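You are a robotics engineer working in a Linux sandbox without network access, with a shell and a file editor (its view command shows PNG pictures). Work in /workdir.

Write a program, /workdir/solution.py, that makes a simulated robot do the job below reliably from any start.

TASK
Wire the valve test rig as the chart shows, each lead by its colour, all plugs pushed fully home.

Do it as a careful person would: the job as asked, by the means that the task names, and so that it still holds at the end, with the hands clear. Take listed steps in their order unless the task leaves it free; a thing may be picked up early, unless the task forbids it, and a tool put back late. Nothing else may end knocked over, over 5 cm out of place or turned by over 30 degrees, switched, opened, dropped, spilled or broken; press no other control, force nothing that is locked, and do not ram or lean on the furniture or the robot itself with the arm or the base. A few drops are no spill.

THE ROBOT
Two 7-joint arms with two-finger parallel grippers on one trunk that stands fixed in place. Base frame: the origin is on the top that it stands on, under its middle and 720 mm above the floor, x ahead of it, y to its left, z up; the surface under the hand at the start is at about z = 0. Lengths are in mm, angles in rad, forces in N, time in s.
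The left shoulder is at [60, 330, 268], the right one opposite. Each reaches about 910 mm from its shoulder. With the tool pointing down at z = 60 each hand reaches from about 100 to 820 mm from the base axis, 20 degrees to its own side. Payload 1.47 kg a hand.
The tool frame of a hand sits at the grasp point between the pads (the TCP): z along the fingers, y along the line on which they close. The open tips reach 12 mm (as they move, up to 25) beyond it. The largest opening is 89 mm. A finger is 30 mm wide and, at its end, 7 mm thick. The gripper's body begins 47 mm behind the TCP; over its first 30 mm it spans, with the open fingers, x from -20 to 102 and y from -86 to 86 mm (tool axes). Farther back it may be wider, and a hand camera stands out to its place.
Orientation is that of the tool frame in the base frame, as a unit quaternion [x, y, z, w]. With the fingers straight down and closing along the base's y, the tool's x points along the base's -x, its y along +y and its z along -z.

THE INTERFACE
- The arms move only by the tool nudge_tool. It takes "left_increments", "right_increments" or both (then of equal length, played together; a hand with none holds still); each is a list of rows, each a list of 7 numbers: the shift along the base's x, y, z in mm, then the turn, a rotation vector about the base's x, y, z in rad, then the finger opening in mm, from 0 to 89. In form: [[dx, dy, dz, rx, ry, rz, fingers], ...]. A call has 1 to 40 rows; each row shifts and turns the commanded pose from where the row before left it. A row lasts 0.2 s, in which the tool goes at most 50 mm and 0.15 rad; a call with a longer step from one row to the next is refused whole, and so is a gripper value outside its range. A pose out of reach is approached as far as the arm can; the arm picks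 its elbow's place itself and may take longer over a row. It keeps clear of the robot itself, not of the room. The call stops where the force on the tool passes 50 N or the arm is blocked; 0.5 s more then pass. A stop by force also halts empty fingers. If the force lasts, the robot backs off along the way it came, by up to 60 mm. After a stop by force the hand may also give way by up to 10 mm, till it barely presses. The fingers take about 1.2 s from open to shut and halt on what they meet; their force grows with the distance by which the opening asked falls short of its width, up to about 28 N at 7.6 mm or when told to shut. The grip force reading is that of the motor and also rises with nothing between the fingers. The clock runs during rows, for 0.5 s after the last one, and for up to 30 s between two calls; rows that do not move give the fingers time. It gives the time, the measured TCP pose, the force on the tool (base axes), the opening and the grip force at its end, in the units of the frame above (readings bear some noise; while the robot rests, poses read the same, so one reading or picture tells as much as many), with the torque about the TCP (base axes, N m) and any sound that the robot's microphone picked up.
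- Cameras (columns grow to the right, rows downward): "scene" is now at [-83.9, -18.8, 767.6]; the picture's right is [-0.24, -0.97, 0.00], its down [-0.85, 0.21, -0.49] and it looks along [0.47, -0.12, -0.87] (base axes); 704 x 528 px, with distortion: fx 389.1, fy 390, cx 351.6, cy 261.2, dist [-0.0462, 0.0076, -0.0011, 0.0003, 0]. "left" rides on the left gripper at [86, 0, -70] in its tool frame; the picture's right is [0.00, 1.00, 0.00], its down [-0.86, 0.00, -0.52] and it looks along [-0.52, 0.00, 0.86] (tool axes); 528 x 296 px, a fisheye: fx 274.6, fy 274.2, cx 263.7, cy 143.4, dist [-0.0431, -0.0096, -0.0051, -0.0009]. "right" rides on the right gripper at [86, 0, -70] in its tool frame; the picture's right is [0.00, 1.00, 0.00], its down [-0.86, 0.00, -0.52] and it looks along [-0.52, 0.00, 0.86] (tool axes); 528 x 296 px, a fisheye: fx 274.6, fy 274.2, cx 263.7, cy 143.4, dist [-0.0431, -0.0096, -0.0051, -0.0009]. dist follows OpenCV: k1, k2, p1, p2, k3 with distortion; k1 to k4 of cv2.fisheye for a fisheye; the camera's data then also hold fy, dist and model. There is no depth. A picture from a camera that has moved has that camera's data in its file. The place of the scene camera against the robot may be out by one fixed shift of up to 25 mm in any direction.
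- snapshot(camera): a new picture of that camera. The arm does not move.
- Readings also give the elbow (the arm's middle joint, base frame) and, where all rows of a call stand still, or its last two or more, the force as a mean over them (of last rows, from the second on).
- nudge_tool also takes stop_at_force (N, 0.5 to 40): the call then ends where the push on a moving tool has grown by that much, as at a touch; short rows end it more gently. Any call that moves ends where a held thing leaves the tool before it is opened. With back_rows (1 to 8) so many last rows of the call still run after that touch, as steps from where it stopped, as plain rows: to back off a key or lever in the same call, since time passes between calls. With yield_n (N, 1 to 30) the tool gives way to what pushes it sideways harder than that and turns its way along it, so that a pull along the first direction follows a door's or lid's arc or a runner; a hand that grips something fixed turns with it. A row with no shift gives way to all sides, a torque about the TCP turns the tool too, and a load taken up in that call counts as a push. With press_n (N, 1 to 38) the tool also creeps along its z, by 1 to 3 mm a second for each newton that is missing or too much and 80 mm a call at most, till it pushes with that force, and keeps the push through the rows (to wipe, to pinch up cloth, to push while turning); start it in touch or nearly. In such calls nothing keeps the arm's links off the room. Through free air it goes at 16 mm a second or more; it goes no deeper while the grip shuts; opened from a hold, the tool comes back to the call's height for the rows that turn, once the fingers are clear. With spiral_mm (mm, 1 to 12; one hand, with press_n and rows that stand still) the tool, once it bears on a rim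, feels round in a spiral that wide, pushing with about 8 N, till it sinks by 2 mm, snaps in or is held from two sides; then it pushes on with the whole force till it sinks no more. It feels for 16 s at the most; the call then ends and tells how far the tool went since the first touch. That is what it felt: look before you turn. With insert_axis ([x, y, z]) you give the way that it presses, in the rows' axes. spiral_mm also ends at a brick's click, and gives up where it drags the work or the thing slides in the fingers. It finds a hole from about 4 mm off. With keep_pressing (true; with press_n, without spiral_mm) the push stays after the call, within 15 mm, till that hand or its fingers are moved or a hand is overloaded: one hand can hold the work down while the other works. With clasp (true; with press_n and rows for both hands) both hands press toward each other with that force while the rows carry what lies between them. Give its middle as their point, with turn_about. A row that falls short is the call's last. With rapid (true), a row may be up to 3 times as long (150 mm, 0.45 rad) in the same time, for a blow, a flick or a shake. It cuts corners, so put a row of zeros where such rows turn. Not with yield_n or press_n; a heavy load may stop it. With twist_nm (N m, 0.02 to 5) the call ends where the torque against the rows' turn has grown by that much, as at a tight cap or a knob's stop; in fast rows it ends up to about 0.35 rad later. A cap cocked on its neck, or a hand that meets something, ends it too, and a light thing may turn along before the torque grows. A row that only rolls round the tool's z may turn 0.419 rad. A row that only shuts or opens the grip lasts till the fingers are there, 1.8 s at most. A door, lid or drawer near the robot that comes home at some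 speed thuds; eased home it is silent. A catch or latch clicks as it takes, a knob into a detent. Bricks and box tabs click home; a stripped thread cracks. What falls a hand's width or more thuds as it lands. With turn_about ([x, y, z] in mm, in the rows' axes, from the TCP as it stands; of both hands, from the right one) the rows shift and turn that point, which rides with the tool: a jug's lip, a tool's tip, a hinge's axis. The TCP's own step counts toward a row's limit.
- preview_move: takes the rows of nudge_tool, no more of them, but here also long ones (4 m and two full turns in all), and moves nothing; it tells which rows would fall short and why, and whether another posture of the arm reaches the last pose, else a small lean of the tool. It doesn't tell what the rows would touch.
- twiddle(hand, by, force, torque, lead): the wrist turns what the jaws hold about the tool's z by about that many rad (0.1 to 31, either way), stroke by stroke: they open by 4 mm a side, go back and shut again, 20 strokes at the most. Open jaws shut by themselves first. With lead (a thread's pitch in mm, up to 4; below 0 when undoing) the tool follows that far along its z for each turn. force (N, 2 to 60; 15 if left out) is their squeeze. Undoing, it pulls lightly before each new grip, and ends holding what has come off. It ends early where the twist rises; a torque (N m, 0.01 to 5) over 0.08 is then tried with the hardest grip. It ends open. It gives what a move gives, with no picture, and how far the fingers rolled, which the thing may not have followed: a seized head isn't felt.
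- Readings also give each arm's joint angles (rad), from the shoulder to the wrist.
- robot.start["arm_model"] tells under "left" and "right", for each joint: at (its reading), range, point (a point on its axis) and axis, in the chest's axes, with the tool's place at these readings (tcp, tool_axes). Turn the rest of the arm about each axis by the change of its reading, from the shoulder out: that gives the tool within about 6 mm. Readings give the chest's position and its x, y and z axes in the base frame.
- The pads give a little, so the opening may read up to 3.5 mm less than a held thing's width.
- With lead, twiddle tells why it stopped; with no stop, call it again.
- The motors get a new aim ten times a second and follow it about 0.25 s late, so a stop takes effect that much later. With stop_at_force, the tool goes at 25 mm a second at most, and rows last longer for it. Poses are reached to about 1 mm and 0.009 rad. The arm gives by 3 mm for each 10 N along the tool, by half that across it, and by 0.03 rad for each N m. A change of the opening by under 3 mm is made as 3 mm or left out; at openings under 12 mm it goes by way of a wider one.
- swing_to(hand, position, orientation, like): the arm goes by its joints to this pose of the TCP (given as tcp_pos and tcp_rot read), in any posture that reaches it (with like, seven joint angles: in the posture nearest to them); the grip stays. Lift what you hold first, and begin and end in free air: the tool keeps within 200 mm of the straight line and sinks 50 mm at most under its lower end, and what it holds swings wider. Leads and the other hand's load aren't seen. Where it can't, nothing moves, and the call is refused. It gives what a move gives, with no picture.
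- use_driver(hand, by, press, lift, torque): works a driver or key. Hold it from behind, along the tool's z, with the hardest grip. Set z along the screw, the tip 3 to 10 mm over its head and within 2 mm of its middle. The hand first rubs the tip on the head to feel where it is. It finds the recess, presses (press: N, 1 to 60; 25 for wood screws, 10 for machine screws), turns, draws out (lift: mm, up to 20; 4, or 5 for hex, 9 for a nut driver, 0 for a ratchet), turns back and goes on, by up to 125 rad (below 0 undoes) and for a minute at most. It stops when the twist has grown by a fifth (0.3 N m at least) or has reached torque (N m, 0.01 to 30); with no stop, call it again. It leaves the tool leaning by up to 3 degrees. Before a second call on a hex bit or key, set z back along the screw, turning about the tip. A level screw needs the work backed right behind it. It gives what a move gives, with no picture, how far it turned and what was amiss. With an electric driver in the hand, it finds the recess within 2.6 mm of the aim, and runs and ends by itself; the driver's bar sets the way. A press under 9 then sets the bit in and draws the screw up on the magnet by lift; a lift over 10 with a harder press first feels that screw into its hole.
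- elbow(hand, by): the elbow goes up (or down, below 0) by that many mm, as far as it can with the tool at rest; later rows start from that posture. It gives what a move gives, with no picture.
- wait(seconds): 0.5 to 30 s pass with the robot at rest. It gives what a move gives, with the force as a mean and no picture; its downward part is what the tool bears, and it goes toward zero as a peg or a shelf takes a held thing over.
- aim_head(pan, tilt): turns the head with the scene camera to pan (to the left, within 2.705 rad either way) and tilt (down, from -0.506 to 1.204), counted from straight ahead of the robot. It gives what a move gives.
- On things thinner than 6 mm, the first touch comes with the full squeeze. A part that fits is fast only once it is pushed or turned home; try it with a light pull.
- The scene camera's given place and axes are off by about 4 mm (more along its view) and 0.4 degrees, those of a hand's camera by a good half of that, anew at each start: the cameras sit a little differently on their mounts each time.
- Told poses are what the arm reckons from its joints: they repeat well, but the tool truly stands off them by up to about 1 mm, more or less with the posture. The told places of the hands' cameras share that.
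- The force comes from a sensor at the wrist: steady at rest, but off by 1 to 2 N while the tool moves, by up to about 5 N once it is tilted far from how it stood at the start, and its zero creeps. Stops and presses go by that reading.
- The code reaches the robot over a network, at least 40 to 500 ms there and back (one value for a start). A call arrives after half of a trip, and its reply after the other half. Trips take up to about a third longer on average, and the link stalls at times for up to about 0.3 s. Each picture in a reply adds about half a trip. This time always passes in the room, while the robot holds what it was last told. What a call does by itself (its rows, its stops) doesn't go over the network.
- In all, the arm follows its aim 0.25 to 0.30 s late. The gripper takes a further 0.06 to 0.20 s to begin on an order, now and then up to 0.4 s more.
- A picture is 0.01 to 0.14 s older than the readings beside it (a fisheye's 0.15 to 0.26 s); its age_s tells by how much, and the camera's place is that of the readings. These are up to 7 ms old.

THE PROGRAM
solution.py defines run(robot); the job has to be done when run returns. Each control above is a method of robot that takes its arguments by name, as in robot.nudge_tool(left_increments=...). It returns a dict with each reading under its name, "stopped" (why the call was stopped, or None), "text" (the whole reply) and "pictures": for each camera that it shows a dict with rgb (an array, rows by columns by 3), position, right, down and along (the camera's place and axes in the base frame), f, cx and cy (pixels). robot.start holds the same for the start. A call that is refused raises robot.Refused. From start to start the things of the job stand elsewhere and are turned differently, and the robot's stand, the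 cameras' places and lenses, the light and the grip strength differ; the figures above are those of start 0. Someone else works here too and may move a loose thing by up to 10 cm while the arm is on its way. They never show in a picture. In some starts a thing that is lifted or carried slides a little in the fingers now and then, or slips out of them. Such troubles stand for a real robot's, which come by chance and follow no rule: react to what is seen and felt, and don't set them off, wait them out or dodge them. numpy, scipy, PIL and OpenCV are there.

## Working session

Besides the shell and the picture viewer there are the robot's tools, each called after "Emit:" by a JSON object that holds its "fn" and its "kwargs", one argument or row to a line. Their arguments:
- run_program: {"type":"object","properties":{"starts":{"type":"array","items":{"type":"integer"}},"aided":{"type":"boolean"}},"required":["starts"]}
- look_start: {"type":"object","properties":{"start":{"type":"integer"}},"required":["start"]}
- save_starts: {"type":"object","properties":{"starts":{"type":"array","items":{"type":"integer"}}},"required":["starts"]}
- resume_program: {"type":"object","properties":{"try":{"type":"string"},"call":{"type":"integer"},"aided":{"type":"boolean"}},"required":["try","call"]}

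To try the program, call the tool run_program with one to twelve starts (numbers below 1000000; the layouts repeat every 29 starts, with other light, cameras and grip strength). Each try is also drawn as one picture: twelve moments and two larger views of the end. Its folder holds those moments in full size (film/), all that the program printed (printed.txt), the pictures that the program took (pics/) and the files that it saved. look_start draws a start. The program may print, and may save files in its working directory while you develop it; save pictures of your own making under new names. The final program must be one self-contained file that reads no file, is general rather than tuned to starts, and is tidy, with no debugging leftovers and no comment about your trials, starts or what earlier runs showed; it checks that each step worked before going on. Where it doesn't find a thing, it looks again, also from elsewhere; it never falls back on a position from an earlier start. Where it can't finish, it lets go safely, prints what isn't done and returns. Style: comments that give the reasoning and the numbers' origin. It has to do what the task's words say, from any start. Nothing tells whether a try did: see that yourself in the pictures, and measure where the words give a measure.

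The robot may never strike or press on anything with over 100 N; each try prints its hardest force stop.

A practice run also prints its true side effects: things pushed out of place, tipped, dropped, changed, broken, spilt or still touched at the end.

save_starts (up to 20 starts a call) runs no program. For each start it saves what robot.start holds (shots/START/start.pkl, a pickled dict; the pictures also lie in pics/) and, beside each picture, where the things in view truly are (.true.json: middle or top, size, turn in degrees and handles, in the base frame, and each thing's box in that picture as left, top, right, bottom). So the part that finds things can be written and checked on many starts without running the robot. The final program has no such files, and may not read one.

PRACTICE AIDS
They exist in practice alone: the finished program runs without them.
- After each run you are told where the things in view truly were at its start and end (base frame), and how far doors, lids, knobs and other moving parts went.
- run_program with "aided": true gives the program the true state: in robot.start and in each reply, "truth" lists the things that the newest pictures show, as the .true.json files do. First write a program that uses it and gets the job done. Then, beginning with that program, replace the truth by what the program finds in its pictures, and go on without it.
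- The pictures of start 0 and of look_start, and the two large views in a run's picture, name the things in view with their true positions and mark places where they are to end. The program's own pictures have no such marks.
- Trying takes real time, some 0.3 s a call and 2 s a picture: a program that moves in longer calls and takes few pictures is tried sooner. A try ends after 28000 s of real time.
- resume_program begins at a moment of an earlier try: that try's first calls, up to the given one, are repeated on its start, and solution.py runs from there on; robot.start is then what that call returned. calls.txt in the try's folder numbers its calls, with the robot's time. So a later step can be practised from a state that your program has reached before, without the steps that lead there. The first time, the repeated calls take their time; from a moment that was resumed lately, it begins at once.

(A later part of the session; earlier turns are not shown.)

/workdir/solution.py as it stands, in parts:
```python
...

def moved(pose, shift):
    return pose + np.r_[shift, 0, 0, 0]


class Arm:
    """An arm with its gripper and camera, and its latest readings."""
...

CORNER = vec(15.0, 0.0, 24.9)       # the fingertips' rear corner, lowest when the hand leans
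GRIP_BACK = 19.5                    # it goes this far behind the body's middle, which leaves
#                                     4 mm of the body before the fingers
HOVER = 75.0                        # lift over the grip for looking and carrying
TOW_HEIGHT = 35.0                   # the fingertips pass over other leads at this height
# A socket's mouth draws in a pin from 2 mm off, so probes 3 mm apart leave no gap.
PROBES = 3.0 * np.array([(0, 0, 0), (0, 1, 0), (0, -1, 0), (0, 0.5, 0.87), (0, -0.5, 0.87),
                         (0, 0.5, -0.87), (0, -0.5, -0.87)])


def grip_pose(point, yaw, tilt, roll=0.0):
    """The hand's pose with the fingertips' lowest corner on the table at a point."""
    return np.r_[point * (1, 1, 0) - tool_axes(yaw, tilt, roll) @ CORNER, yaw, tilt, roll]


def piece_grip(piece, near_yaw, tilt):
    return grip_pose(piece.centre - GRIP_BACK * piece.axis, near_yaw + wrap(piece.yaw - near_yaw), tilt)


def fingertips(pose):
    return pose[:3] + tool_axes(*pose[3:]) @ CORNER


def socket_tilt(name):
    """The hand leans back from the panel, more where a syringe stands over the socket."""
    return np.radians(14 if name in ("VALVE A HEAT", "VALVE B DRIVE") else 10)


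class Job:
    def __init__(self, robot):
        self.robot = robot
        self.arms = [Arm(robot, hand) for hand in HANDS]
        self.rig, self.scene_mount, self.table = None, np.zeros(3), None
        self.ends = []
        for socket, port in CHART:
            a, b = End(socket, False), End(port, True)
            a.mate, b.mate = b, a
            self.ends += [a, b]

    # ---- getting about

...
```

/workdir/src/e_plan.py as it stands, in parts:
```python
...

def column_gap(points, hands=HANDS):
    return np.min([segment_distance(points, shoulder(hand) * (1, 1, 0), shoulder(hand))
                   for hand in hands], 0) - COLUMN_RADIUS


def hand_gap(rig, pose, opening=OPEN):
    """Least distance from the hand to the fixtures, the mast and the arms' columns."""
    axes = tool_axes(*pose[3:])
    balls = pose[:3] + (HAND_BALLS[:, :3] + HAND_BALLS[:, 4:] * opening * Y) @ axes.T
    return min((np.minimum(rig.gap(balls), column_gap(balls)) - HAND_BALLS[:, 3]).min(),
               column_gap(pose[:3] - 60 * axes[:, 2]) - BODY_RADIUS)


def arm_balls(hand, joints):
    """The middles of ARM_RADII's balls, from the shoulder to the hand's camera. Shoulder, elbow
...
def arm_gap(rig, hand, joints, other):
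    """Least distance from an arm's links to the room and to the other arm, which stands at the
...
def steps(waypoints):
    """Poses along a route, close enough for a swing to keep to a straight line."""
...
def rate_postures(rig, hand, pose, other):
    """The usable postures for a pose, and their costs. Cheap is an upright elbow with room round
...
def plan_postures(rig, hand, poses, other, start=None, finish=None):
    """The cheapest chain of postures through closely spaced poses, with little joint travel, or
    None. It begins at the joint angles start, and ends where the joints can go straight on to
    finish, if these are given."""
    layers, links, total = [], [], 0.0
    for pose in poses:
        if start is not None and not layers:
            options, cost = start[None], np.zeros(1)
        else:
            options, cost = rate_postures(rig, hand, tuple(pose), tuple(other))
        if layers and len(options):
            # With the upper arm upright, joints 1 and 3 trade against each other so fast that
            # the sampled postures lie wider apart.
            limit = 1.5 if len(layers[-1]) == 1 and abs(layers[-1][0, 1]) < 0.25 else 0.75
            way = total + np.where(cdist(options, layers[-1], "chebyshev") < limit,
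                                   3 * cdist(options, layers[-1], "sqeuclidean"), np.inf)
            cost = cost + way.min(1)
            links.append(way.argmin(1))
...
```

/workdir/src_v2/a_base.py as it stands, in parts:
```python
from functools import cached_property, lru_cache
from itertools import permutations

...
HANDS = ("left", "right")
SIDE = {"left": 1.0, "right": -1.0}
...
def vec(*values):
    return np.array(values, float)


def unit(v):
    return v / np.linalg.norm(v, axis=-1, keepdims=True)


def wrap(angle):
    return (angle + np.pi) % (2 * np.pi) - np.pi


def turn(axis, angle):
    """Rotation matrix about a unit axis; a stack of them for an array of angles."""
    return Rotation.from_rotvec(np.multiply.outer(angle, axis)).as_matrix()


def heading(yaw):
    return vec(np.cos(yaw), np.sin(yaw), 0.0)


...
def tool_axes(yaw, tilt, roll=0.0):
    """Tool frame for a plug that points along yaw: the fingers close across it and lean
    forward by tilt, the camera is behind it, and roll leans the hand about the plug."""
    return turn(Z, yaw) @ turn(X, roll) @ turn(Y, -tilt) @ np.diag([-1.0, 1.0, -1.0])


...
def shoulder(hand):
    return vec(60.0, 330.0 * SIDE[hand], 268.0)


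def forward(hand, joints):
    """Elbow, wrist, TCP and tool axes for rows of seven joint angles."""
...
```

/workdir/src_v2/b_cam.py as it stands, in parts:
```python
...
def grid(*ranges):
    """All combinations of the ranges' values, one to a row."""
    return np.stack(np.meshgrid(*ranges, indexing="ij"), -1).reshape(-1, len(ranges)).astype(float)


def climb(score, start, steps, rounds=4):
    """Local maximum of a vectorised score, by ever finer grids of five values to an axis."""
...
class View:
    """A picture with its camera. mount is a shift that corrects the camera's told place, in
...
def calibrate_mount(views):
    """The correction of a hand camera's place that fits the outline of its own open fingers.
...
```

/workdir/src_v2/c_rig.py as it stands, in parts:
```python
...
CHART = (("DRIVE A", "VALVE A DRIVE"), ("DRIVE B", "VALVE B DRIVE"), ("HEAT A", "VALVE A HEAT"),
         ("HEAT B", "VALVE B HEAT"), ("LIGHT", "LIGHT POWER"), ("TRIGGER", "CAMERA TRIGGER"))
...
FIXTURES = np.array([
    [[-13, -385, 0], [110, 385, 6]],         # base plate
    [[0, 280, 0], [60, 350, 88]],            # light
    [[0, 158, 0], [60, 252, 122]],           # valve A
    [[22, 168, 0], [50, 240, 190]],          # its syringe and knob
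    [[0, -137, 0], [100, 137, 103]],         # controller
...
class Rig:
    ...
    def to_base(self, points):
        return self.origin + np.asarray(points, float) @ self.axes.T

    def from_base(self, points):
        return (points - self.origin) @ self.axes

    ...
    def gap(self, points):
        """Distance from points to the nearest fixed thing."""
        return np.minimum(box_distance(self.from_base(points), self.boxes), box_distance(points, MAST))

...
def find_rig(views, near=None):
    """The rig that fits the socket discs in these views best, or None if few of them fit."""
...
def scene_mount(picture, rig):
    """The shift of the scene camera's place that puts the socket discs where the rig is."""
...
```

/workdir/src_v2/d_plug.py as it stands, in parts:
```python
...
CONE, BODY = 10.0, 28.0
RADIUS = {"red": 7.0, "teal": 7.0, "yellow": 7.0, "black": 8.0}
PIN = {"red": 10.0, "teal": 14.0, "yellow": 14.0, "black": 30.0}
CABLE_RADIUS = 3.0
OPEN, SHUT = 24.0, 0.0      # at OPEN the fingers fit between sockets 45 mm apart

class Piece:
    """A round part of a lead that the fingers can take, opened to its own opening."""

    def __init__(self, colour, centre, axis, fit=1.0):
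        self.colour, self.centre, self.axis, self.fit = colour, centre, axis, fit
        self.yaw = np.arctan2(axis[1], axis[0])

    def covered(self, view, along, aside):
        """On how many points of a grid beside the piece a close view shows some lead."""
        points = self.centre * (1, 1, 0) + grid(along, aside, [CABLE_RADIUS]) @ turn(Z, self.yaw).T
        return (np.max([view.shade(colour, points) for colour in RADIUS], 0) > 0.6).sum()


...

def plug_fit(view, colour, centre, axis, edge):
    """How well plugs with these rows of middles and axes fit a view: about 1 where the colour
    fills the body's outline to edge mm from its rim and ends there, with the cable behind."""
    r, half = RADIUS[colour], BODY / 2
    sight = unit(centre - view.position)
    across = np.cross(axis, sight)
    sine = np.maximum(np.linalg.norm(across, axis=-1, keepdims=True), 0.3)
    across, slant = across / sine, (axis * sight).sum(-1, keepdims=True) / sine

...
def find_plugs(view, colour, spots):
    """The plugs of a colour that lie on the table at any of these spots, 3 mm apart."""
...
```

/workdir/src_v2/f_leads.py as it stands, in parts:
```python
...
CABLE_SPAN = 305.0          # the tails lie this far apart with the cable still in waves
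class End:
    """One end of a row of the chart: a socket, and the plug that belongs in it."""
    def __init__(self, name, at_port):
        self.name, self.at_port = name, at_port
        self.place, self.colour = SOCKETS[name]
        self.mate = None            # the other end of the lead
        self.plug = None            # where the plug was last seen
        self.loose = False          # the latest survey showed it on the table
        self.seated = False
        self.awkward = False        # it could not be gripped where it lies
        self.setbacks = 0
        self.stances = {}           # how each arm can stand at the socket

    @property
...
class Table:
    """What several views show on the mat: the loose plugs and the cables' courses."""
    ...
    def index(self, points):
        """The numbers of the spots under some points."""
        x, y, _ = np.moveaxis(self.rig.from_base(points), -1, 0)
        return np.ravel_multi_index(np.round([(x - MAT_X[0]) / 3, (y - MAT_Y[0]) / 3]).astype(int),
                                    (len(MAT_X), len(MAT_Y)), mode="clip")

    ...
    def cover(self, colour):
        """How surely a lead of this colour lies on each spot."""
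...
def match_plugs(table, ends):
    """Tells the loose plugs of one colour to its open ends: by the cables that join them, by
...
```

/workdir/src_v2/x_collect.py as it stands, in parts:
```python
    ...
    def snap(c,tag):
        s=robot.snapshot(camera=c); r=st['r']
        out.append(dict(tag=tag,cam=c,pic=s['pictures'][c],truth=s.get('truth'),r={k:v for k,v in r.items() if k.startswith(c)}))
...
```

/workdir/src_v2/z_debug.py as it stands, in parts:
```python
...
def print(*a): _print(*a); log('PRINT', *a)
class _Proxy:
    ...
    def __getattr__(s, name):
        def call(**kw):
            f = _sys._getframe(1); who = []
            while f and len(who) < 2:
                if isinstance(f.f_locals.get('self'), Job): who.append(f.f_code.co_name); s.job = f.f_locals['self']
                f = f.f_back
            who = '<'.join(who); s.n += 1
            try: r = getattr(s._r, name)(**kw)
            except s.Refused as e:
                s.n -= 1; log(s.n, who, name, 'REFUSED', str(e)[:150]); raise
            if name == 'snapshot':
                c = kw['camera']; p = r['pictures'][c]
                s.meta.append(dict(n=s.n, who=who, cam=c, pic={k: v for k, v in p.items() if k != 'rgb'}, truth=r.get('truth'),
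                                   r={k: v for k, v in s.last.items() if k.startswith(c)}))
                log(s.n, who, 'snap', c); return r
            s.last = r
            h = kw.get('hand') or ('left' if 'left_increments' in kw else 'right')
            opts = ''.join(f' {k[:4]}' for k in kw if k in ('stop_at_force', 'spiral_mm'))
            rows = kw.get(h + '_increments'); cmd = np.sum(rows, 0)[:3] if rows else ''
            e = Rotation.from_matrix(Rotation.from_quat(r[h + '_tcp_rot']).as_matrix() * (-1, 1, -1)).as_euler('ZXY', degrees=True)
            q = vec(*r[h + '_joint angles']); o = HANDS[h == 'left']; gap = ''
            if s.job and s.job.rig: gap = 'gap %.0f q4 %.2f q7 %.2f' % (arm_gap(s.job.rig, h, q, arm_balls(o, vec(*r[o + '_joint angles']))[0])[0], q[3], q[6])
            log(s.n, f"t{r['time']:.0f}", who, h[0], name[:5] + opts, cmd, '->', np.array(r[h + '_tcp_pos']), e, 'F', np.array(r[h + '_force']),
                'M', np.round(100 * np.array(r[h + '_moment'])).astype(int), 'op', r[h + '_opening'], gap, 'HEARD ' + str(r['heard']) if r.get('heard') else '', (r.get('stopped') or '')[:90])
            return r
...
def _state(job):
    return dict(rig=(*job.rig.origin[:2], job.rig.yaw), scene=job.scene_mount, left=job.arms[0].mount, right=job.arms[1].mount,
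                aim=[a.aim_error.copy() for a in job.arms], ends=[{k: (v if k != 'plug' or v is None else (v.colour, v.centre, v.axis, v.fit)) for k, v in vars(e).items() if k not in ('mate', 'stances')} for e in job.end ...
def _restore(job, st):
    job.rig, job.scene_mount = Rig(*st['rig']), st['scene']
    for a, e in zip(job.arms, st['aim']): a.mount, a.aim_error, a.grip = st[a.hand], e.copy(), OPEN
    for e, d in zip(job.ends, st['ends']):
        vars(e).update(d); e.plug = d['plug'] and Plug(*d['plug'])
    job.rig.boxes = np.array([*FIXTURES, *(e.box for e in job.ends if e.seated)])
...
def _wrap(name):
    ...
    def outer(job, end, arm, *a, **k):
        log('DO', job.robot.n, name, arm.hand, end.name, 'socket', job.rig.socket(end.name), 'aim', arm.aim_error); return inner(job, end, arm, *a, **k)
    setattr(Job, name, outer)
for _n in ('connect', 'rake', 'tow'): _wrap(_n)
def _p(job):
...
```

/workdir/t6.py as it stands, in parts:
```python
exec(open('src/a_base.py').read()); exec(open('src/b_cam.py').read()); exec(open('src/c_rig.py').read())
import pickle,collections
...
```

```bash
cd /workdir && mkdir -p old && mv src/x_*.py old/ && cat > src/g_arm.py <<'EOF'


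# -------------------------------------------------------------------------------- an arm

class Setback(Exception):
    """A step did not work. The job goes on from a new look at the table."""


class NoRoom(Setback):
    """A plug cannot be handled where it lies."""


class Arm:
    """An arm with its gripper and camera, and its latest readings."""

    def __init__(self, robot, hand):
        self.robot, self.hand, self.side = robot, hand, SIDE[hand]
        self.read(robot.start)
        self.mount = np.zeros(3)            # correction of the camera's place
        self.aim_error = np.zeros(3)        # how far off it found the sockets so far
        self.grip = 89.0                    # the opening asked
        self.home = self.joints             # where it rests while the other arm works
        self.trail = []                     # the postures that it swung from since it left home
        self.taken_at = 0                   # the trail's length when it last gripped something

    def read(self, reply):
        self.tcp, self.force, self.joints = (vec(*reply[f"{self.hand}_{name}"])
                                             for name in ("tcp_pos", "force", "joint angles"))
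        self.axes = Rotation.from_quat(reply[self.hand + "_tcp_rot"]).as_matrix()
        self.opening, self.stopped = reply[self.hand + "_opening"], reply.get("stopped") or ""
        self.heard = str(reply.get("heard"))

    def bearing(self, point):
        x, y, _ = point - shoulder(self.hand)
        return np.arctan2(y, x)

    @property
    def pose(self):
        yaw, roll, tilt = Rotation.from_matrix(self.axes * (-1, 1, -1)).as_euler("ZXY")
        return np.r_[self.tcp, yaw, -tilt, roll]

    @property
    def loaded(self):
        """Whether the fingers were told to shut and something keeps them apart."""
        return self.grip == SHUT and self.opening > 1.5

    def nudge(self, shift=(0, 0, 0), spin=(0, 0, 0), step=25.0, still=0, **options):
        """Shifts and turns the commanded pose in rows of about step mm."""
        count = min(int(max(np.linalg.norm(shift) / step, np.linalg.norm(spin) / 0.12)) + 1, 36)
        row = (np.r_[shift, spin] / count).tolist()
        rows = [row + [self.grip]] * count + [[0.0] * 6 + [self.grip]] * still
        self.read(self.robot.nudge_tool(**{self.hand + "_increments": rows}, **options))
        if self.stopped and not options:
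            raise Setback(f"the {self.hand} arm was {self.stopped}")

    def spin_to(self, pose):
        return Rotation.from_matrix(tool_axes(*pose[3:]) @ self.axes.T).as_rotvec()

    def go(self, pose, **options):
        self.nudge(pose[:3] - self.tcp, self.spin_to(pose), **options)

    def set_grip(self, opening):
        if opening != self.grip:
            self.grip = opening
            self.nudge()

    def swing(self, joints, wary=True):
        """Goes straight by its joints, in parts short enough for the robot to keep to them."""
        parts = int(abs((joints - self.joints) * (1, 1, 1, 1, 1, 1, 0.6)).max() / 0.8) + 1
        for part in np.linspace(self.joints, joints, parts + 1)[1:]:
            tcp, axes = (rows[0] for rows in forward(self.hand, part)[2:])
            force = np.linalg.norm(self.force)
            self.trail.append(self.joints)
            try:
                self.read(self.robot.swing_to(
                    hand=self.hand, position=tcp.tolist(), like=part.tolist(),
                    orientation=Rotation.from_matrix(axes).as_quat().tolist()))
            except self.robot.Refused:
                self.trail.pop()
                raise Setback(f"the {self.hand} arm cannot go that way") from None
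            # A lead that trails freely pulls with less than 2 N.
            if (self.stopped or np.linalg.norm(self.tcp - tcp) > 15
                    or wary and self.loaded and np.linalg.norm(self.force) > force + 5):
                raise Setback(f"the {self.hand} arm was held up")

    def retrace(self, length):
        """Goes back the way it came, till its trail is that short."""
        while len(self.trail) > length:
            before = self.trail[:-1]
            try:
                self.swing(self.trail[-1], wary=False)
            finally:
                self.trail = before

    def view(self, picture):
        return View(picture, self.mount, (self.tcp, self.axes, self.opening))

    def look(self):
        """A picture from the hand, after a pause: it is older than the readings that place it."""
        self.nudge()
        return self.view(self.robot.snapshot(camera=self.hand)["pictures"][self.hand])
EOF
python3 - <<'EOF'
import re
s=open('src/d_plug.py').read()
a=s.index('class Piece:'); b=s.index('def plug_fit')
new='''CORNER = vec(15.0, 0.0, 24.9)       # the fingertips' rear corner, lowest when the hand leans
GRIP_BACK = 19.5                    # it goes this far behind the body's middle, which leaves
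#                                     4 mm of the body before the fingers


def grip_pose(point, yaw, tilt, roll=0.0):
    """The hand's pose with the fingertips' lowest corner on the table at a point."""
    return np.r_[point * (1, 1, 0) - tool_axes(yaw, tilt, roll) @ CORNER, yaw, tilt, roll]


def fingertips(pose):
    return pose[:3] + tool_axes(*pose[3:]) @ CORNER


class Piece:
    """A round part of a lead that the fingers can take."""

    def __init__(self, colour, centre, axis, fit=1.0):
        self.colour, self.centre, self.axis, self.fit = colour, centre, axis, fit
        self.yaw = np.arctan2(axis[1], axis[0])


class Plug(Piece):
    @property
    def tail(self):
        """Where the cable begins."""
        return self.centre - (BODY / 2 + CONE) * self.axis

    def grip(self, yaw, tilt):
        """The pose that takes it, with the hand turned as nearly to yaw as may be."""
        return grip_pose(self.centre - GRIP_BACK * self.axis, yaw + wrap(self.yaw - yaw), tilt)

    def opening(self, grip):
        return OPEN

    def fills(self, opening):
        return abs(opening - 2 * RADIUS[self.colour]) < 1.5

    def find_again(self, view, reach):
        """The same plug in a close view, or None."""
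        shifts = np.arange(-reach, reach + 1, 3)
        near = [seen for seen in find_plugs(view, self.colour, self.centre + grid(shifts, shifts, [0]))
                if seen.axis @ self.axis > 0.8]
        return max(near, default=None,
                   key=lambda seen: seen.fit - np.linalg.norm(seen.centre - self.centre) / 100)

    def hemmed_in(self, view):
        """Whether a close view shows a lead where a finger comes down, or across the pin."""
        def covered(along, aside):
            points = self.centre * (1, 1, 0) + grid(along, aside, [CABLE_RADIUS]) @ turn(Z, self.yaw).T
            return (np.max([view.shade(colour, points) for colour in RADIUS], 0) > 0.6).sum()

        finger = np.arange(RADIUS[self.colour] + 3.5, 18, 2)
        pin = np.arange(4, BODY / 2 + PIN[self.colour], 2)
        return (covered(np.arange(-19, 4, 2), np.r_[-finger, finger]) > 4
                or all(covered(pin, side * finger[:2]) > 1 for side in (1, -1)))


class Stretch(Piece):
    """As much of a cable as the fingers are wide."""

    def grip(self, yaw, tilt):
        """The pose that takes it. An upright hand has its fingertips' whole edge at the cable, and
        must turn along it. A leaning hand pinches with their corners, and may stand askew."""
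        if tilt < 0.3:
            yaw += wrap(2 * (self.yaw - yaw)) / 2
        return grip_pose(self.centre - 1.6 / np.tan(tilt) * heading(yaw), yaw, tilt)

    def opening(self, grip):
        return 17 + 12 * abs(np.sin(grip[3] - self.yaw))

    def fills(self, opening):
        return 1.5 < opening < 8        # the pads give round something so thin

    def find_again(self, view, reach):
        """The same cable in a close view, or None: its colour in a line, and none beside it."""
        def placed(aside, twist):
            across = np.cross(Z, self.axis)
            return self.centre + np.multiply.outer(aside, across), turn(Z, twist) @ self.axis

        def fit(places):
            centre, axis = placed(*places.T)
            line = centre[:, None] + np.arange(-12, 13, 4)[:, None] * axis[:, None]
            shade = [view.shade(self.colour, line + aside * np.cross(Z, axis)[:, None]).mean(1)
                     for aside in (-5.5, -1.8, 1.8, 5.5)]
            return np.dot([-0.4, 0.5, 0.5, -0.4], shade) - abs(places[:, 0]) / 150

        places = grid(np.arange(-reach, reach + 1), np.arange(-0.5, 0.51, 0.1))
        best, score = climb(fit, places[fit(places).argmax()], (0.4, 0.04), 2)
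        return Stretch(self.colour, *placed(*best)) if score > 0.35 else None


'''
s=s[:a].rstrip('\n')+'\n'+new+s[b:]
open('src/d_plug.py','w').write(s)
s=open('src/e_plan.py').read()
s=s.replace('''def column_gap(''','''def moved(pose, shift):
    return pose + np.r_[shift, 0, 0, 0]


def column_gap(''',1)
s=s.replace("rate_postures(rig, hand, tuple(pose), tuple(other))","rate_postures(rig, hand, tuple(pose.round(3)), tuple(other))")
open('src/e_plan.py','w').write(s)
s=open('src/c_rig.py').read()
s=s.replace("[[-13, -385, 0], [110, 385, 6]],         # base plate","[[-13, -385, 0], [110, 385, 2]],         # base plate, lower than it is: it may be touched")
open('src/c_rig.py','w').write(s)
EOF
cat > src/h_job.py <<'EOF'


# -------------------------------------------------------------------------------- the job

HOVER = 75.0                # lift over the grip for looking and carrying
LOW = 25.0                  # lift for a last look; the fingertips pass over other leads here
# A socket's mouth draws in a pin from 2 mm off, so probes 3 mm apart leave no gap.
PROBES = 3.0 * np.array([(0, 0, 0), (0, 1, 0), (0, -1, 0), (0, 0.5, 0.87), (0, -0.5, 0.87),
                         (0, 0.5, -0.87), (0, -0.5, -0.87)])
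# Ways to pinch a cable, as the hand's tilt and its skew to the cable. Leaning as far as its
# camera allows and turned toward the panel, the hand gets to within 30 mm of it.
PINCHES = [(0.1, 0.0), (0.56, 0.0)] + [(0.56, way * skew) for skew in (0.3, 0.5, 0.7, 0.9) for way in (1, -1)]


def socket_tilt(name):
    """The hand leans back from the panel, more where a syringe stands over the socket."""
    return np.radians(14 if name in ("VALVE A HEAT", "VALVE B DRIVE") else 10)


def hovering(grip):
    """The way down to a grip."""
    return [moved(grip, HOVER * Z), moved(grip, LOW * Z), grip]


class Job:
    def __init__(self, robot):
        self.robot = robot
        self.arms = [Arm(robot, hand) for hand in HANDS]
        self.rig, self.scene_mount, self.table = None, np.zeros(3), None
        self.ends = []
        for socket, port in CHART:
            a, b = End(socket, False), End(port, True)
            a.mate, b.mate = b, a
            self.ends += [a, b]

    # ---- getting about

    def other(self, arm):
        return self.arms[arm is self.arms[0]]

    def plan(self, arm, waypoints, start=None, finish=None):
        """Postures for the steps along a route, or None if the hand or the arm has no room."""
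        poses = steps(waypoints)
        if any(hand_gap(self.rig, pose) < -1 for pose in poses[start is not None:]):
            return None
        return plan_postures(self.rig, arm.hand, poses, self.other(arm).home, start, finish)

    def travel(self, arm, waypoints, then=()):
        """Swings through the waypoints, in postures from which those in then can be reached."""
        here = arm.pose
        here[3] = waypoints[0][3] + wrap(here[3] - waypoints[0][3])
        chain = self.plan(arm, [here, *waypoints, *then], start=arm.joints)
        if chain is None:
            raise Setback(f"no way on for the {arm.hand} arm")
        for joints in chain[1:len(steps([here, *waypoints]))]:
            arm.swing(joints)

    def lane(self, pose, distance):
        """The pose, drawn back to at least this distance from the panel."""
        return moved(pose, -max(0, self.rig.from_base(pose[:3])[0] + distance) * self.rig.inward)

    def ways_up(self, arm, pose):
        """Routes from a pose up into free air: back from the panel, straight up, or away from the
        arm's own column."""
        def lifted(height):
            return np.r_[pose[:2], max(pose[2], height), pose[3:]]

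        first = [lifted(103)] if pose[2] < 90 else []
        return [first + [top] for top in (self.lane(lifted(190), 110), lifted(250),
                                          moved(lifted(200), 90 * heading(arm.bearing(pose[:3]))))]

    def way_in(self, arm, poses):
        """Postures that lead the parked arm to the first of some poses so that it can go on
        through the rest, or None."""
        if self.plan(arm, poses[::-1]):
            for way in self.ways_up(arm, poses[0]):
                chain = self.plan(arm, poses[::-1] + way, finish=arm.home)
                if chain:
                    return chain[::-1][:len(steps(poses[:1] + way))]
        return None

    def approach(self, arm, poses):
        way = self.way_in(arm, poses)
        if way is None:
            raise NoRoom(f"no way in for the {arm.hand} arm")
        for joints in way:
            arm.swing(joints)

    def park(self, arm):
        """Takes the arm home: by a planned way if there is one, else back the way it came."""
        here = arm.pose
        for way in [[]] + self.ways_up(arm, here):
            chain = self.plan(arm, [here] + way, start=arm.joints, finish=arm.home)
            if chain:
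                for joints in chain[1:]:
                    arm.swing(joints)
                break
        else:
            arm.retrace(0)
        if abs(arm.joints - arm.home).max() > 0.03:
            arm.swing(arm.home)
        arm.trail = []

    def settle_in(self, arm):
        """Gives an arm its home, high beside the rig: out of the other's way, looking down on
        the leads."""
        place = vec(280, self.rig.origin[1] + 400 * arm.side, 450)
        pose = (*place, arm.bearing(place) + 0.45 * arm.side, -0.35, 0)
        options, cost = rate_postures(self.rig, arm.hand, pose, tuple(self.other(arm).home))
        if not len(options):
            raise Setback(f"no place for the {arm.hand} arm to wait")
        arm.home = options[(cost + 0.3 * ((options - arm.joints) ** 2).sum(1)).argmin()]
        self.park(arm)

    # ---- looking

    def scene_view(self):
        return View(self.robot.snapshot(camera="scene")["pictures"]["scene"], self.scene_mount)

    def look_from(self, arm, poses):
        """A list with the view from the first of some poses that the arm can reach."""
        for pose in poses:
            if self.way_in(arm, [pose]):
                self.approach(arm, [pose])
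                view = arm.look()
                self.park(arm)
                return [view]
        return []

    def prepare(self):
        """Finds the rig, parks the arms, and calibrates the cameras and the sockets' place."""
        start = self.robot.start["pictures"]
        finger_views = {arm: [arm.view(start[arm.hand])] for arm in self.arms}
        self.rig = find_rig([View(start["scene"])])
        for pan in (0.0, -0.4, 0.4):
            if self.rig is None:
                self.robot.aim_head(pan=pan, tilt=1.0)
                self.rig = find_rig([self.scene_view()])
        if self.rig is None:
            raise Setback("the rig is not in sight")
        for arm in sorted(self.arms, key=lambda arm: arm.side * (self.rig.origin - arm.tcp)[1]):
            self.settle_in(arm)
        self.robot.aim_head(pan=0.0, tilt=1.15)
        for arm in self.arms:
            finger_views[arm].append(arm.look())
            arm.mount = calibrate_mount(finger_views[arm])
        views = [arm.view(finger_views[arm][-1].picture) for arm in self.arms]
        self.rig = find_rig(views, self.rig) or self.rig

        # Near the fingers, where they are calibrated, the hand cameras are good to 0.5 mm.
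        views = []
        for arm in self.arms:
            views += self.look_from(arm, [
                np.r_[self.rig.to_base([-65, place * arm.side, 85]), self.rig.yaw, 0.2, 0]
                for place in (145, 90, 0, -90)])
            arm.set_grip(OPEN)
        self.rig = find_rig(views, self.rig) or self.rig
        self.scene_mount = scene_mount(self.scene_view().picture, self.rig)

    def survey(self, more_views=()):
        views = [self.scene_view()] + [arm.look() for arm in self.arms] + list(more_views)
        self.table = Table(self.rig, views)
        for colour in RADIUS:
            match_plugs(self.table, [end for end in self.ends if end.colour == colour])

    def look_around(self):
        """Nearer views: of both ends of the rig, of its middle, and beside the mast."""
        views = []
        for arm in self.arms:
            for place in (self.rig.to_base([-100, 400 * arm.side, 250]),
                          self.rig.to_base([-120, 160 * arm.side, 230]), vec(230, 110 * arm.side, 230)):
                views += self.look_from(arm, [np.r_[place, arm.bearing(place) + turned * arm.side, -0.3, 0]
                                              for turned in (0.4, 1.0, -0.4)])
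        return views

    # ---- choosing

    def seat_pose(self, arm, end, roll, held=None):
        """The hand's pose with the plug home. held is the body's middle in the tool frame, if it
        is in the hand already."""
        angles = (self.rig.yaw, socket_tilt(end.name), roll)
        if held is None:
            held = CORNER + (GRIP_BACK * X + RADIUS[end.colour] * Z) @ tool_axes(0, angles[1])
        home = self.rig.socket(end.name) - BODY / 2 * self.rig.inward + arm.aim_error
        return np.r_[home - tool_axes(*angles) @ held, angles]

    def before_socket(self, end, seat):
        """The way in to a seat: from above the neighbouring plugs, with the pin 16 mm from the panel."""
        front = moved(seat, -(PIN[end.colour] + 16) * self.rig.inward)
        return [moved(front, 35 * Z), front, seat]

    def carry_routes(self, end, grip, seat):
        """Routes from a grip to a seat that keep the hand off the rig and the cable slack."""
        lifted, final = moved(grip, HOVER * Z), self.before_socket(end, seat)
        for distance, share in grid((100, 150, 70), (0.5, 0.25, 0)):
            route = [lifted, self.lane(lifted + share * (final[0] - lifted), distance),
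                     self.lane(final[0], min(distance, 100)), final[0]]
            poses = steps(route)
            span = [np.linalg.norm(fingertips(pose) - end.mate.plug.tail)
                    for pose in [grip] + poses] if end.mate.seated else [0]
            if (max(span) < max(CABLE_SPAN, span[0] + 8)
                    and all(hand_gap(self.rig, pose) > 3 for pose in poses)):
                yield route + final[1:]

    def grips(self, end, plug, looped=False):
        """Ways to pick up a plug and plug it in, best first: arm, grip and the hand's roll at the
        socket. The plug is turned the short way from how its lead runs, unless it is looped."""
        grip = plug.grip(np.sign(end.place) * (0.6 if end.at_port else -0.6), socket_tilt(end.name))
        grip[3] -= 2 * np.pi * looped * np.sign(grip[3])
        if hand_gap(self.rig, grip) < 3:
            return
        leftward = grip[3] + self.rig.socket(end.name)[1] / 400
        arms = [arm for arm in sorted(self.arms, key=lambda arm: -arm.side * leftward)
                if self.plan(arm, hovering(grip))]
        for roll in np.radians((0, -15, 15)):
            for arm in arms:
                seat = self.seat_pose(arm, end, roll)
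                if self.plan(arm, self.before_socket(end, seat)) and any(
                        self.way_in(arm, hovering(grip) + route)
                        for route in islice(self.carry_routes(end, grip, seat), 4)):
                    yield arm, grip, roll

    def pinches(self, stretch):
        """Ways to pinch a stretch of cable, best first: arm and grip. If it is pinched askew, the
        plug had better trail behind the hand, where it is turned away from the panel."""
        found = []
        for way, arm in product((np.pi, 0), self.arms):
            for rank, (tilt, skew) in enumerate(PINCHES):
                grip = stretch.grip(stretch.yaw + way + skew, tilt)
                if hand_gap(self.rig, grip, stretch.opening(grip)) > 4 and self.way_in(arm, hovering(grip)):
                    found.append((abs(skew) * (100 if way else 150) + 20 * (rank > 0), arm, grip))
                    break
        return sorted(found, key=lambda entry: entry[0])

    def tows(self, end):
        """Ways to pinch a plug's cable and draw the plug to a free place where it can be taken:
        arm, grip, the stretch of cable, and the pose that lays it down."""
        plug, mate, table = end.plug, end.mate, self.table
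        course = table.course(plug, mate.plug.tail if mate.plug else self.rig.socket(mate.name))
        arc = np.r_[0, np.linalg.norm(np.diff(course, axis=0), axis=1).cumsum()]
        room = table.room(plug, course)
        shifts = grid(np.arange(-232, 233, 16), np.arange(-232, 233, 16), [0])
        pull = np.linalg.norm(shifts, axis=1)
        ideas = []
        for back in (20, 38, 58, 80, 105, 135, 170, 210):
            front, centre, rear = course[np.searchsorted(arc, back + vec(-14, 0, 14)).clip(0, len(arc) - 1)]
            if (back > arc[-1] - 60 or room[table.index(np.array([front, centre, rear]))].min() < 16
                    or table.cover(end.colour)[table.index(centre)] < 0.3):
                continue
            stretch = Stretch(end.colour, centre, unit(front - rear))
            pinches = self.pinches(stretch)
            if not pinches:
                continue
            # A trailing thing swings in behind the pull along a tractrix. If the hand turns by as
            # much, the plug ends there however stiff its cable is. A short trail follows any turn.
            trail = (plug.centre - centre) * (1, 1, 0)
            askew = wrap(np.arctan2(trail[1], trail[0]) - np.arctan2(-shifts[:, 1], -shifts[:, 0]))
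            swung = 2 * np.arctan(np.tan(askew / 2) * np.exp(-pull / np.linalg.norm(trail))) - askew
            for share in (1, 0.5, 0) if back < 60 else (1,):
                goals, turns = centre + shifts, turn(Z, share * swung)
                rests, axes = goals + turns @ trail, turns @ plug.axis
                free = np.min([room[table.index(points)] + spare for points, spare in (
                    (goals, 6), (rests - 14 * axes, 0), (rests, 0),
                    (rests + (BODY / 2 + PIN[end.colour]) * axes, 12))], 0)
                fine = (free > 24) & (pull > 25) & ((abs(askew) < 2.2) | (back < 60))
                fine &= np.minimum(self.rig.gap(rests), column_gap(rests)) > 40
                if mate.seated:
                    fine &= np.linalg.norm(goals - mate.plug.tail, axis=1) < max(
                        CABLE_SPAN - back, np.linalg.norm(centre - mate.plug.tail))
                cost = (pull + 0.6 * back + 30 * abs(share * swung) + pinches[0][0]
                        - 3 * np.minimum(free, 40))
                ideas += [(cost[k], stretch, pinches, goals[k], share * swung[k], rests[k], axes[k])
                          for k in np.flatnonzero(fine)]

        useless = []        # resting places from which the plug could not be plugged in
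        for _, stretch, pinches, goal, turned, *rest in sorted(ideas, key=lambda idea: idea[0]):
            rest = Plug(end.colour, *rest)
            if len(useless) > 20:
                return
            if hand_gap(self.rig, rest.grip(0, socket_tilt(end.name))) < 18 or any(
                    np.linalg.norm(rest.centre - other.centre) < 35 and rest.axis @ other.axis > 0.95
                    for other in useless):
                continue
            if not any(self.grips(end, rest)):
                useless.append(rest)
                continue
            for _, arm, grip in pinches:
                # The hand ends along the cable, so that little of the bend springs back.
                yaw = grip[3] + wrap(2 * (stretch.yaw - grip[3])) / 2 + turned
                drop = Stretch(end.colour, goal, heading(yaw)).grip(yaw, grip[4])
                if hand_gap(self.rig, drop) > 5 and self.way_in(arm, hovering(grip) + self.tow_route(grip, drop)):
                    yield arm, grip, stretch, drop

    def tow_route(self, grip, drop):
        """The hand draws away first, and turns where it has more room."""
        halfway = np.r_[(grip[:3] + drop[:3]) / 2, grip[3:]]
        return [moved(pose, LOW * Z) for pose in (grip, halfway, drop)] + [drop]

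    def to_do(self):
        """Open ends in the order of work. The controller's sockets are filled from the outside
        in and the ports from the inside out, so that no cable hangs before an empty socket."""
        return sorted((end for end in self.ends if not end.seated), key=lambda end: (
            len(end.tried) // 3, end.at_port, abs(end.place) * (1 if end.at_port else -1)))

    def moves(self):
        """What can be done next, best first: action, end, arm, grip, the action's other arguments."""
        ends = [end for end in self.to_do() if end.loose]
        for end in ends:
            if not end.awkward:
                yield from ((self.connect, end, *way) for way in self.grips(end, end.plug))
            yield from ((self.tow, end, *way) for way in self.tows(end))
        for looped, end in product((False, True), ends):
            yield from ((self.connect, end, *way) for way in self.grips(end, end.plug, looped))

    def next_move(self):
        """The best move that does not begin with a grip which has failed twice."""
        for move in self.moves():
            end, grip = move[1], move[3]
            if sum(np.linalg.norm((grip - old)[:3]) < 8 and abs(wrap(grip[3] - old[3])) < 0.3
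                   for old in end.tried) < 2:
                return move
        return None

    # ---- doing

    def touch_down(self, arm, pose):
        """Lowers the fingertips until they touch, and tells how far above the pose that was."""
        arm.go(moved(pose, -4 * Z), step=2, stop_at_force=3)
        return arm.tcp[2] - pose[2]

    def take(self, arm, piece, grip, then, wary=False):
        """Grips a piece of a lead that lies on the table, in a posture from which the poses in
        then can be reached. Returns the piece and the grip as the close views gave them."""
        arm.set_grip(piece.opening(grip))
        self.approach(arm, hovering(grip) + then)
        for reach in (27, 9):
            view = arm.look()
            piece = piece.find_again(view, reach)
            if piece is None:
                raise Setback("the lead is not where it was seen")
            grip = piece.grip(*grip[3:5])
            if hand_gap(self.rig, grip) < -1 or wary and reach > 9 and piece.hemmed_in(view):
                raise NoRoom("no room for the fingers")
            if reach > 9:
                self.travel(arm, [moved(grip, LOW * Z)], [grip] + then)
        arm.go(moved(grip, 18 * Z), step=3, stop_at_force=4)
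        if self.touch_down(arm, grip) > 2.5:
            raise NoRoom("a finger came down on something")
        opening = arm.grip
        arm.set_grip(SHUT)
        arm.taken_at = len(arm.trail)
        if not piece.fills(arm.opening):
            arm.set_grip(opening)
            raise NoRoom("the fingers did not take hold cleanly")
        return piece, grip

    def lift(self, arm, piece):
        arm.nudge(LOW * Z, step=8, stop_at_force=8)
        if arm.stopped or not piece.fills(arm.opening):
            raise Setback("the lead did not come up")

    def tow(self, end, arm, grip, stretch, drop):
        """Draws a plug along by its cable."""
        stretch, grip = self.take(arm, stretch, grip, self.tow_route(grip, drop))
        arm.look()
        self.lift(arm, stretch)
        arm.look()
        self.travel(arm, self.tow_route(grip, drop)[1:-1], [drop])
        arm.look()
        if not stretch.fills(arm.opening):
            raise Setback("the cable slipped out")
        self.touch_down(arm, moved(drop, 6 * Z))
        arm.set_grip(stretch.opening(drop))

    def push(self, arm, seat, pin):
        """Pushes the pin toward its seat. Tells whether it got into the socket, and whether it
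        snapped home. The push bends the wrist, and a plug pushed askew jams: so each step also
        gives way to the side force and turns the hand straight again."""
        inward, rest = self.rig.inward, arm.force
        aim, spun, since_snap = arm.tcp.copy(), np.zeros(3), -1
        for count in range(30):
            push, depth = (rest - arm.force) @ inward, pin + (arm.tcp - seat[:3]) @ inward
            since_snap += since_snap >= 0 or (count > 0 and "snap" in arm.heard)
            # The catch takes up to 2 mm before the end, so two steps follow the snap. The pads
            # slip from about 38 N on.
            if since_snap == 2 or push > (34 if depth > 1.7 else 11) or depth > pin + 4:
                break
            shift = (2.7 if count else 5.0) * inward + 0.3 * (arm.force - rest + push * inward)
            spin = 0.6 * arm.spin_to(seat)
            aim, spun = aim + shift, spun + spin
            arm.nudge(shift, spin, still=2)
        arm.nudge(arm.tcp - aim, -spun, still=2)
        return depth > 1.7, since_snap >= 0

    def insert(self, arm, end, seat):
        """Feels the pin into its socket and pushes the plug home."""
        inward, pin = self.rig.inward, PIN[end.colour]
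        front = moved(seat, -(pin + 15) * inward)
        arm.go(front, step=12)
        arm.go(moved(seat, -(pin + 6) * inward), step=3, stop_at_force=5)
        arm.look()
        for probe in PROBES if not arm.stopped else ():
            arm.go(moved(seat, self.rig.axes @ probe - (pin + 3.5) * inward), still=2)
            entered, home = self.push(arm, seat, pin)
            if home:
                arm.aim_error += 0.5 * np.clip(arm.tcp - seat[:3], -2, 2)
                return
            if entered:
                break
            arm.nudge(-3 * inward)
        arm.go(front, step=4)
        arm.nudge(35 * Z, step=12)
        raise Setback("the plug did not go into its socket")

    def connect(self, end, arm, grip, roll):
        """Picks up a loose plug and plugs it in."""
        route = next(route for route in self.carry_routes(end, grip, self.seat_pose(arm, end, roll))
                     if self.way_in(arm, hovering(grip) + route))
        end.plug, grip = self.take(arm, end.plug, grip, route, wary=not end.awkward)
        seat = self.seat_pose(arm, end, roll, (end.plug.centre - arm.tcp) @ arm.axes * (1, 0, 1))
        arm.look()
        self.lift(arm, end.plug)
        self.travel(arm, [moved(grip, HOVER * Z)] + route[1:-2], self.before_socket(end, seat))
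        if not end.plug.fills(arm.opening):
            raise Setback("the plug slipped out")
        self.insert(arm, end, seat)
        end.seated, end.loose = True, False
        end.plug = Plug(end.colour, self.rig.socket(end.name) - BODY / 2 * self.rig.inward, self.rig.inward)
        self.rig.boxes = np.array([*FIXTURES, *(end.box for end in self.ends if end.seated)])
        arm.set_grip(OPEN)
        arm.nudge(LOW * Z, step=12)
        arm.look()

    def let_go(self, arm):
        """Puts what the hand still holds back where it came from, and parks the arm."""
        if arm.loaded:
            arm.retrace(arm.taken_at)
            self.touch_down(arm, grip_pose(fingertips(arm.pose), *arm.pose[3:]))
        if arm.grip == SHUT:
            arm.set_grip(OPEN)
        if fingertips(arm.pose)[2] < LOW - 5:
            arm.nudge(LOW * Z, step=12)
        self.park(arm)

    def work(self):
        for _ in range(36):
            self.survey()
            if not self.to_do():
                return
            move = self.next_move()
            if move is None:
                self.survey(self.look_around())
                move = self.next_move()
            if move is None:
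                return
            action, end, arm, grip, *arguments = move
            end.tried.append(grip)
            try:
                action(end, arm, grip, *arguments)
            except Setback as setback:
                print(f"{end.name}: {setback}")
                end.awkward |= isinstance(setback, NoRoom)
            self.let_go(arm)


def run(robot):
    job = Job(robot)
    try:
        job.prepare()
        job.work()
    except (Setback, robot.Refused) as reason:
        print("Stopped:", reason)
    missing = [end.name for end in job.to_do()]
    print("Not plugged in: " + ", ".join(missing) if missing else "All twelve plugs are home.")
EOF
sed -i 's/^from itertools import permutations/from itertools import islice, permutations, product/' src/a_base.py
python3 - <<'EOF'
s=open('/workdir/src/f_leads.py').read()
s=s.replace('''        self.setbacks = 0
        self.stances = {}           # how each arm can stand at the socket
''','''        self.tried = []             # the grips with which it was tackled
''')
open('/workdir/src/f_leads.py','w').write(s)
s=open('/workdir/src/z_debug.py').read()
s=s.replace("arm_gap(s.job.rig, h, q, arm_balls(o, vec(*r[o + '_joint angles']))[0])[0], q[3], q[6])","arm_gap(s.job.rig, h, q, vec(*r[o + '_joint angles']))[0], q[3], q[6]) + ' Q ' + ','.join('%.2f' % v for v in q)")
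s=s.replace("aim=[a.aim_error.copy() for a in job.arms],","aim=[a.aim_error.copy() for a in job.arms], home=[a.home.copy() for a in job.arms],")
s=s.replace("if k not in ('mate', 'stances')}","if k != 'mate'}")
s=s.replace("{k: (v if k != 'plug' or v is None else","{k: (list(v) if k == 'tried' else v if k != 'plug' or v is None else")
s=s.replace("    for a, e in zip(job.arms, st['aim']): a.mount, a.aim_error, a.grip = st[a.hand], e.copy(), OPEN","    for a, e, q in zip(job.arms, st['aim'], st['home']): a.mount, a.aim_error, a.grip, a.home = st[a.hand], e.copy(), OPEN, q")
s=s.replace("for _n in ('connect', 'rake', 'tow')","for _n in ('connect', 'tow')")
s=s.replace("'aim', arm.aim_error); return","'aim', arm.aim_error, *[np.r_[job.rig.from_base(p[:3]), np.degrees(p[3:])] for p in a if isinstance(p, np.ndarray)]); return")
open('/workdir/src/z_debug.py','w').write(s)
EOF
./mk.sh
```

```text
1474 solution.py
```

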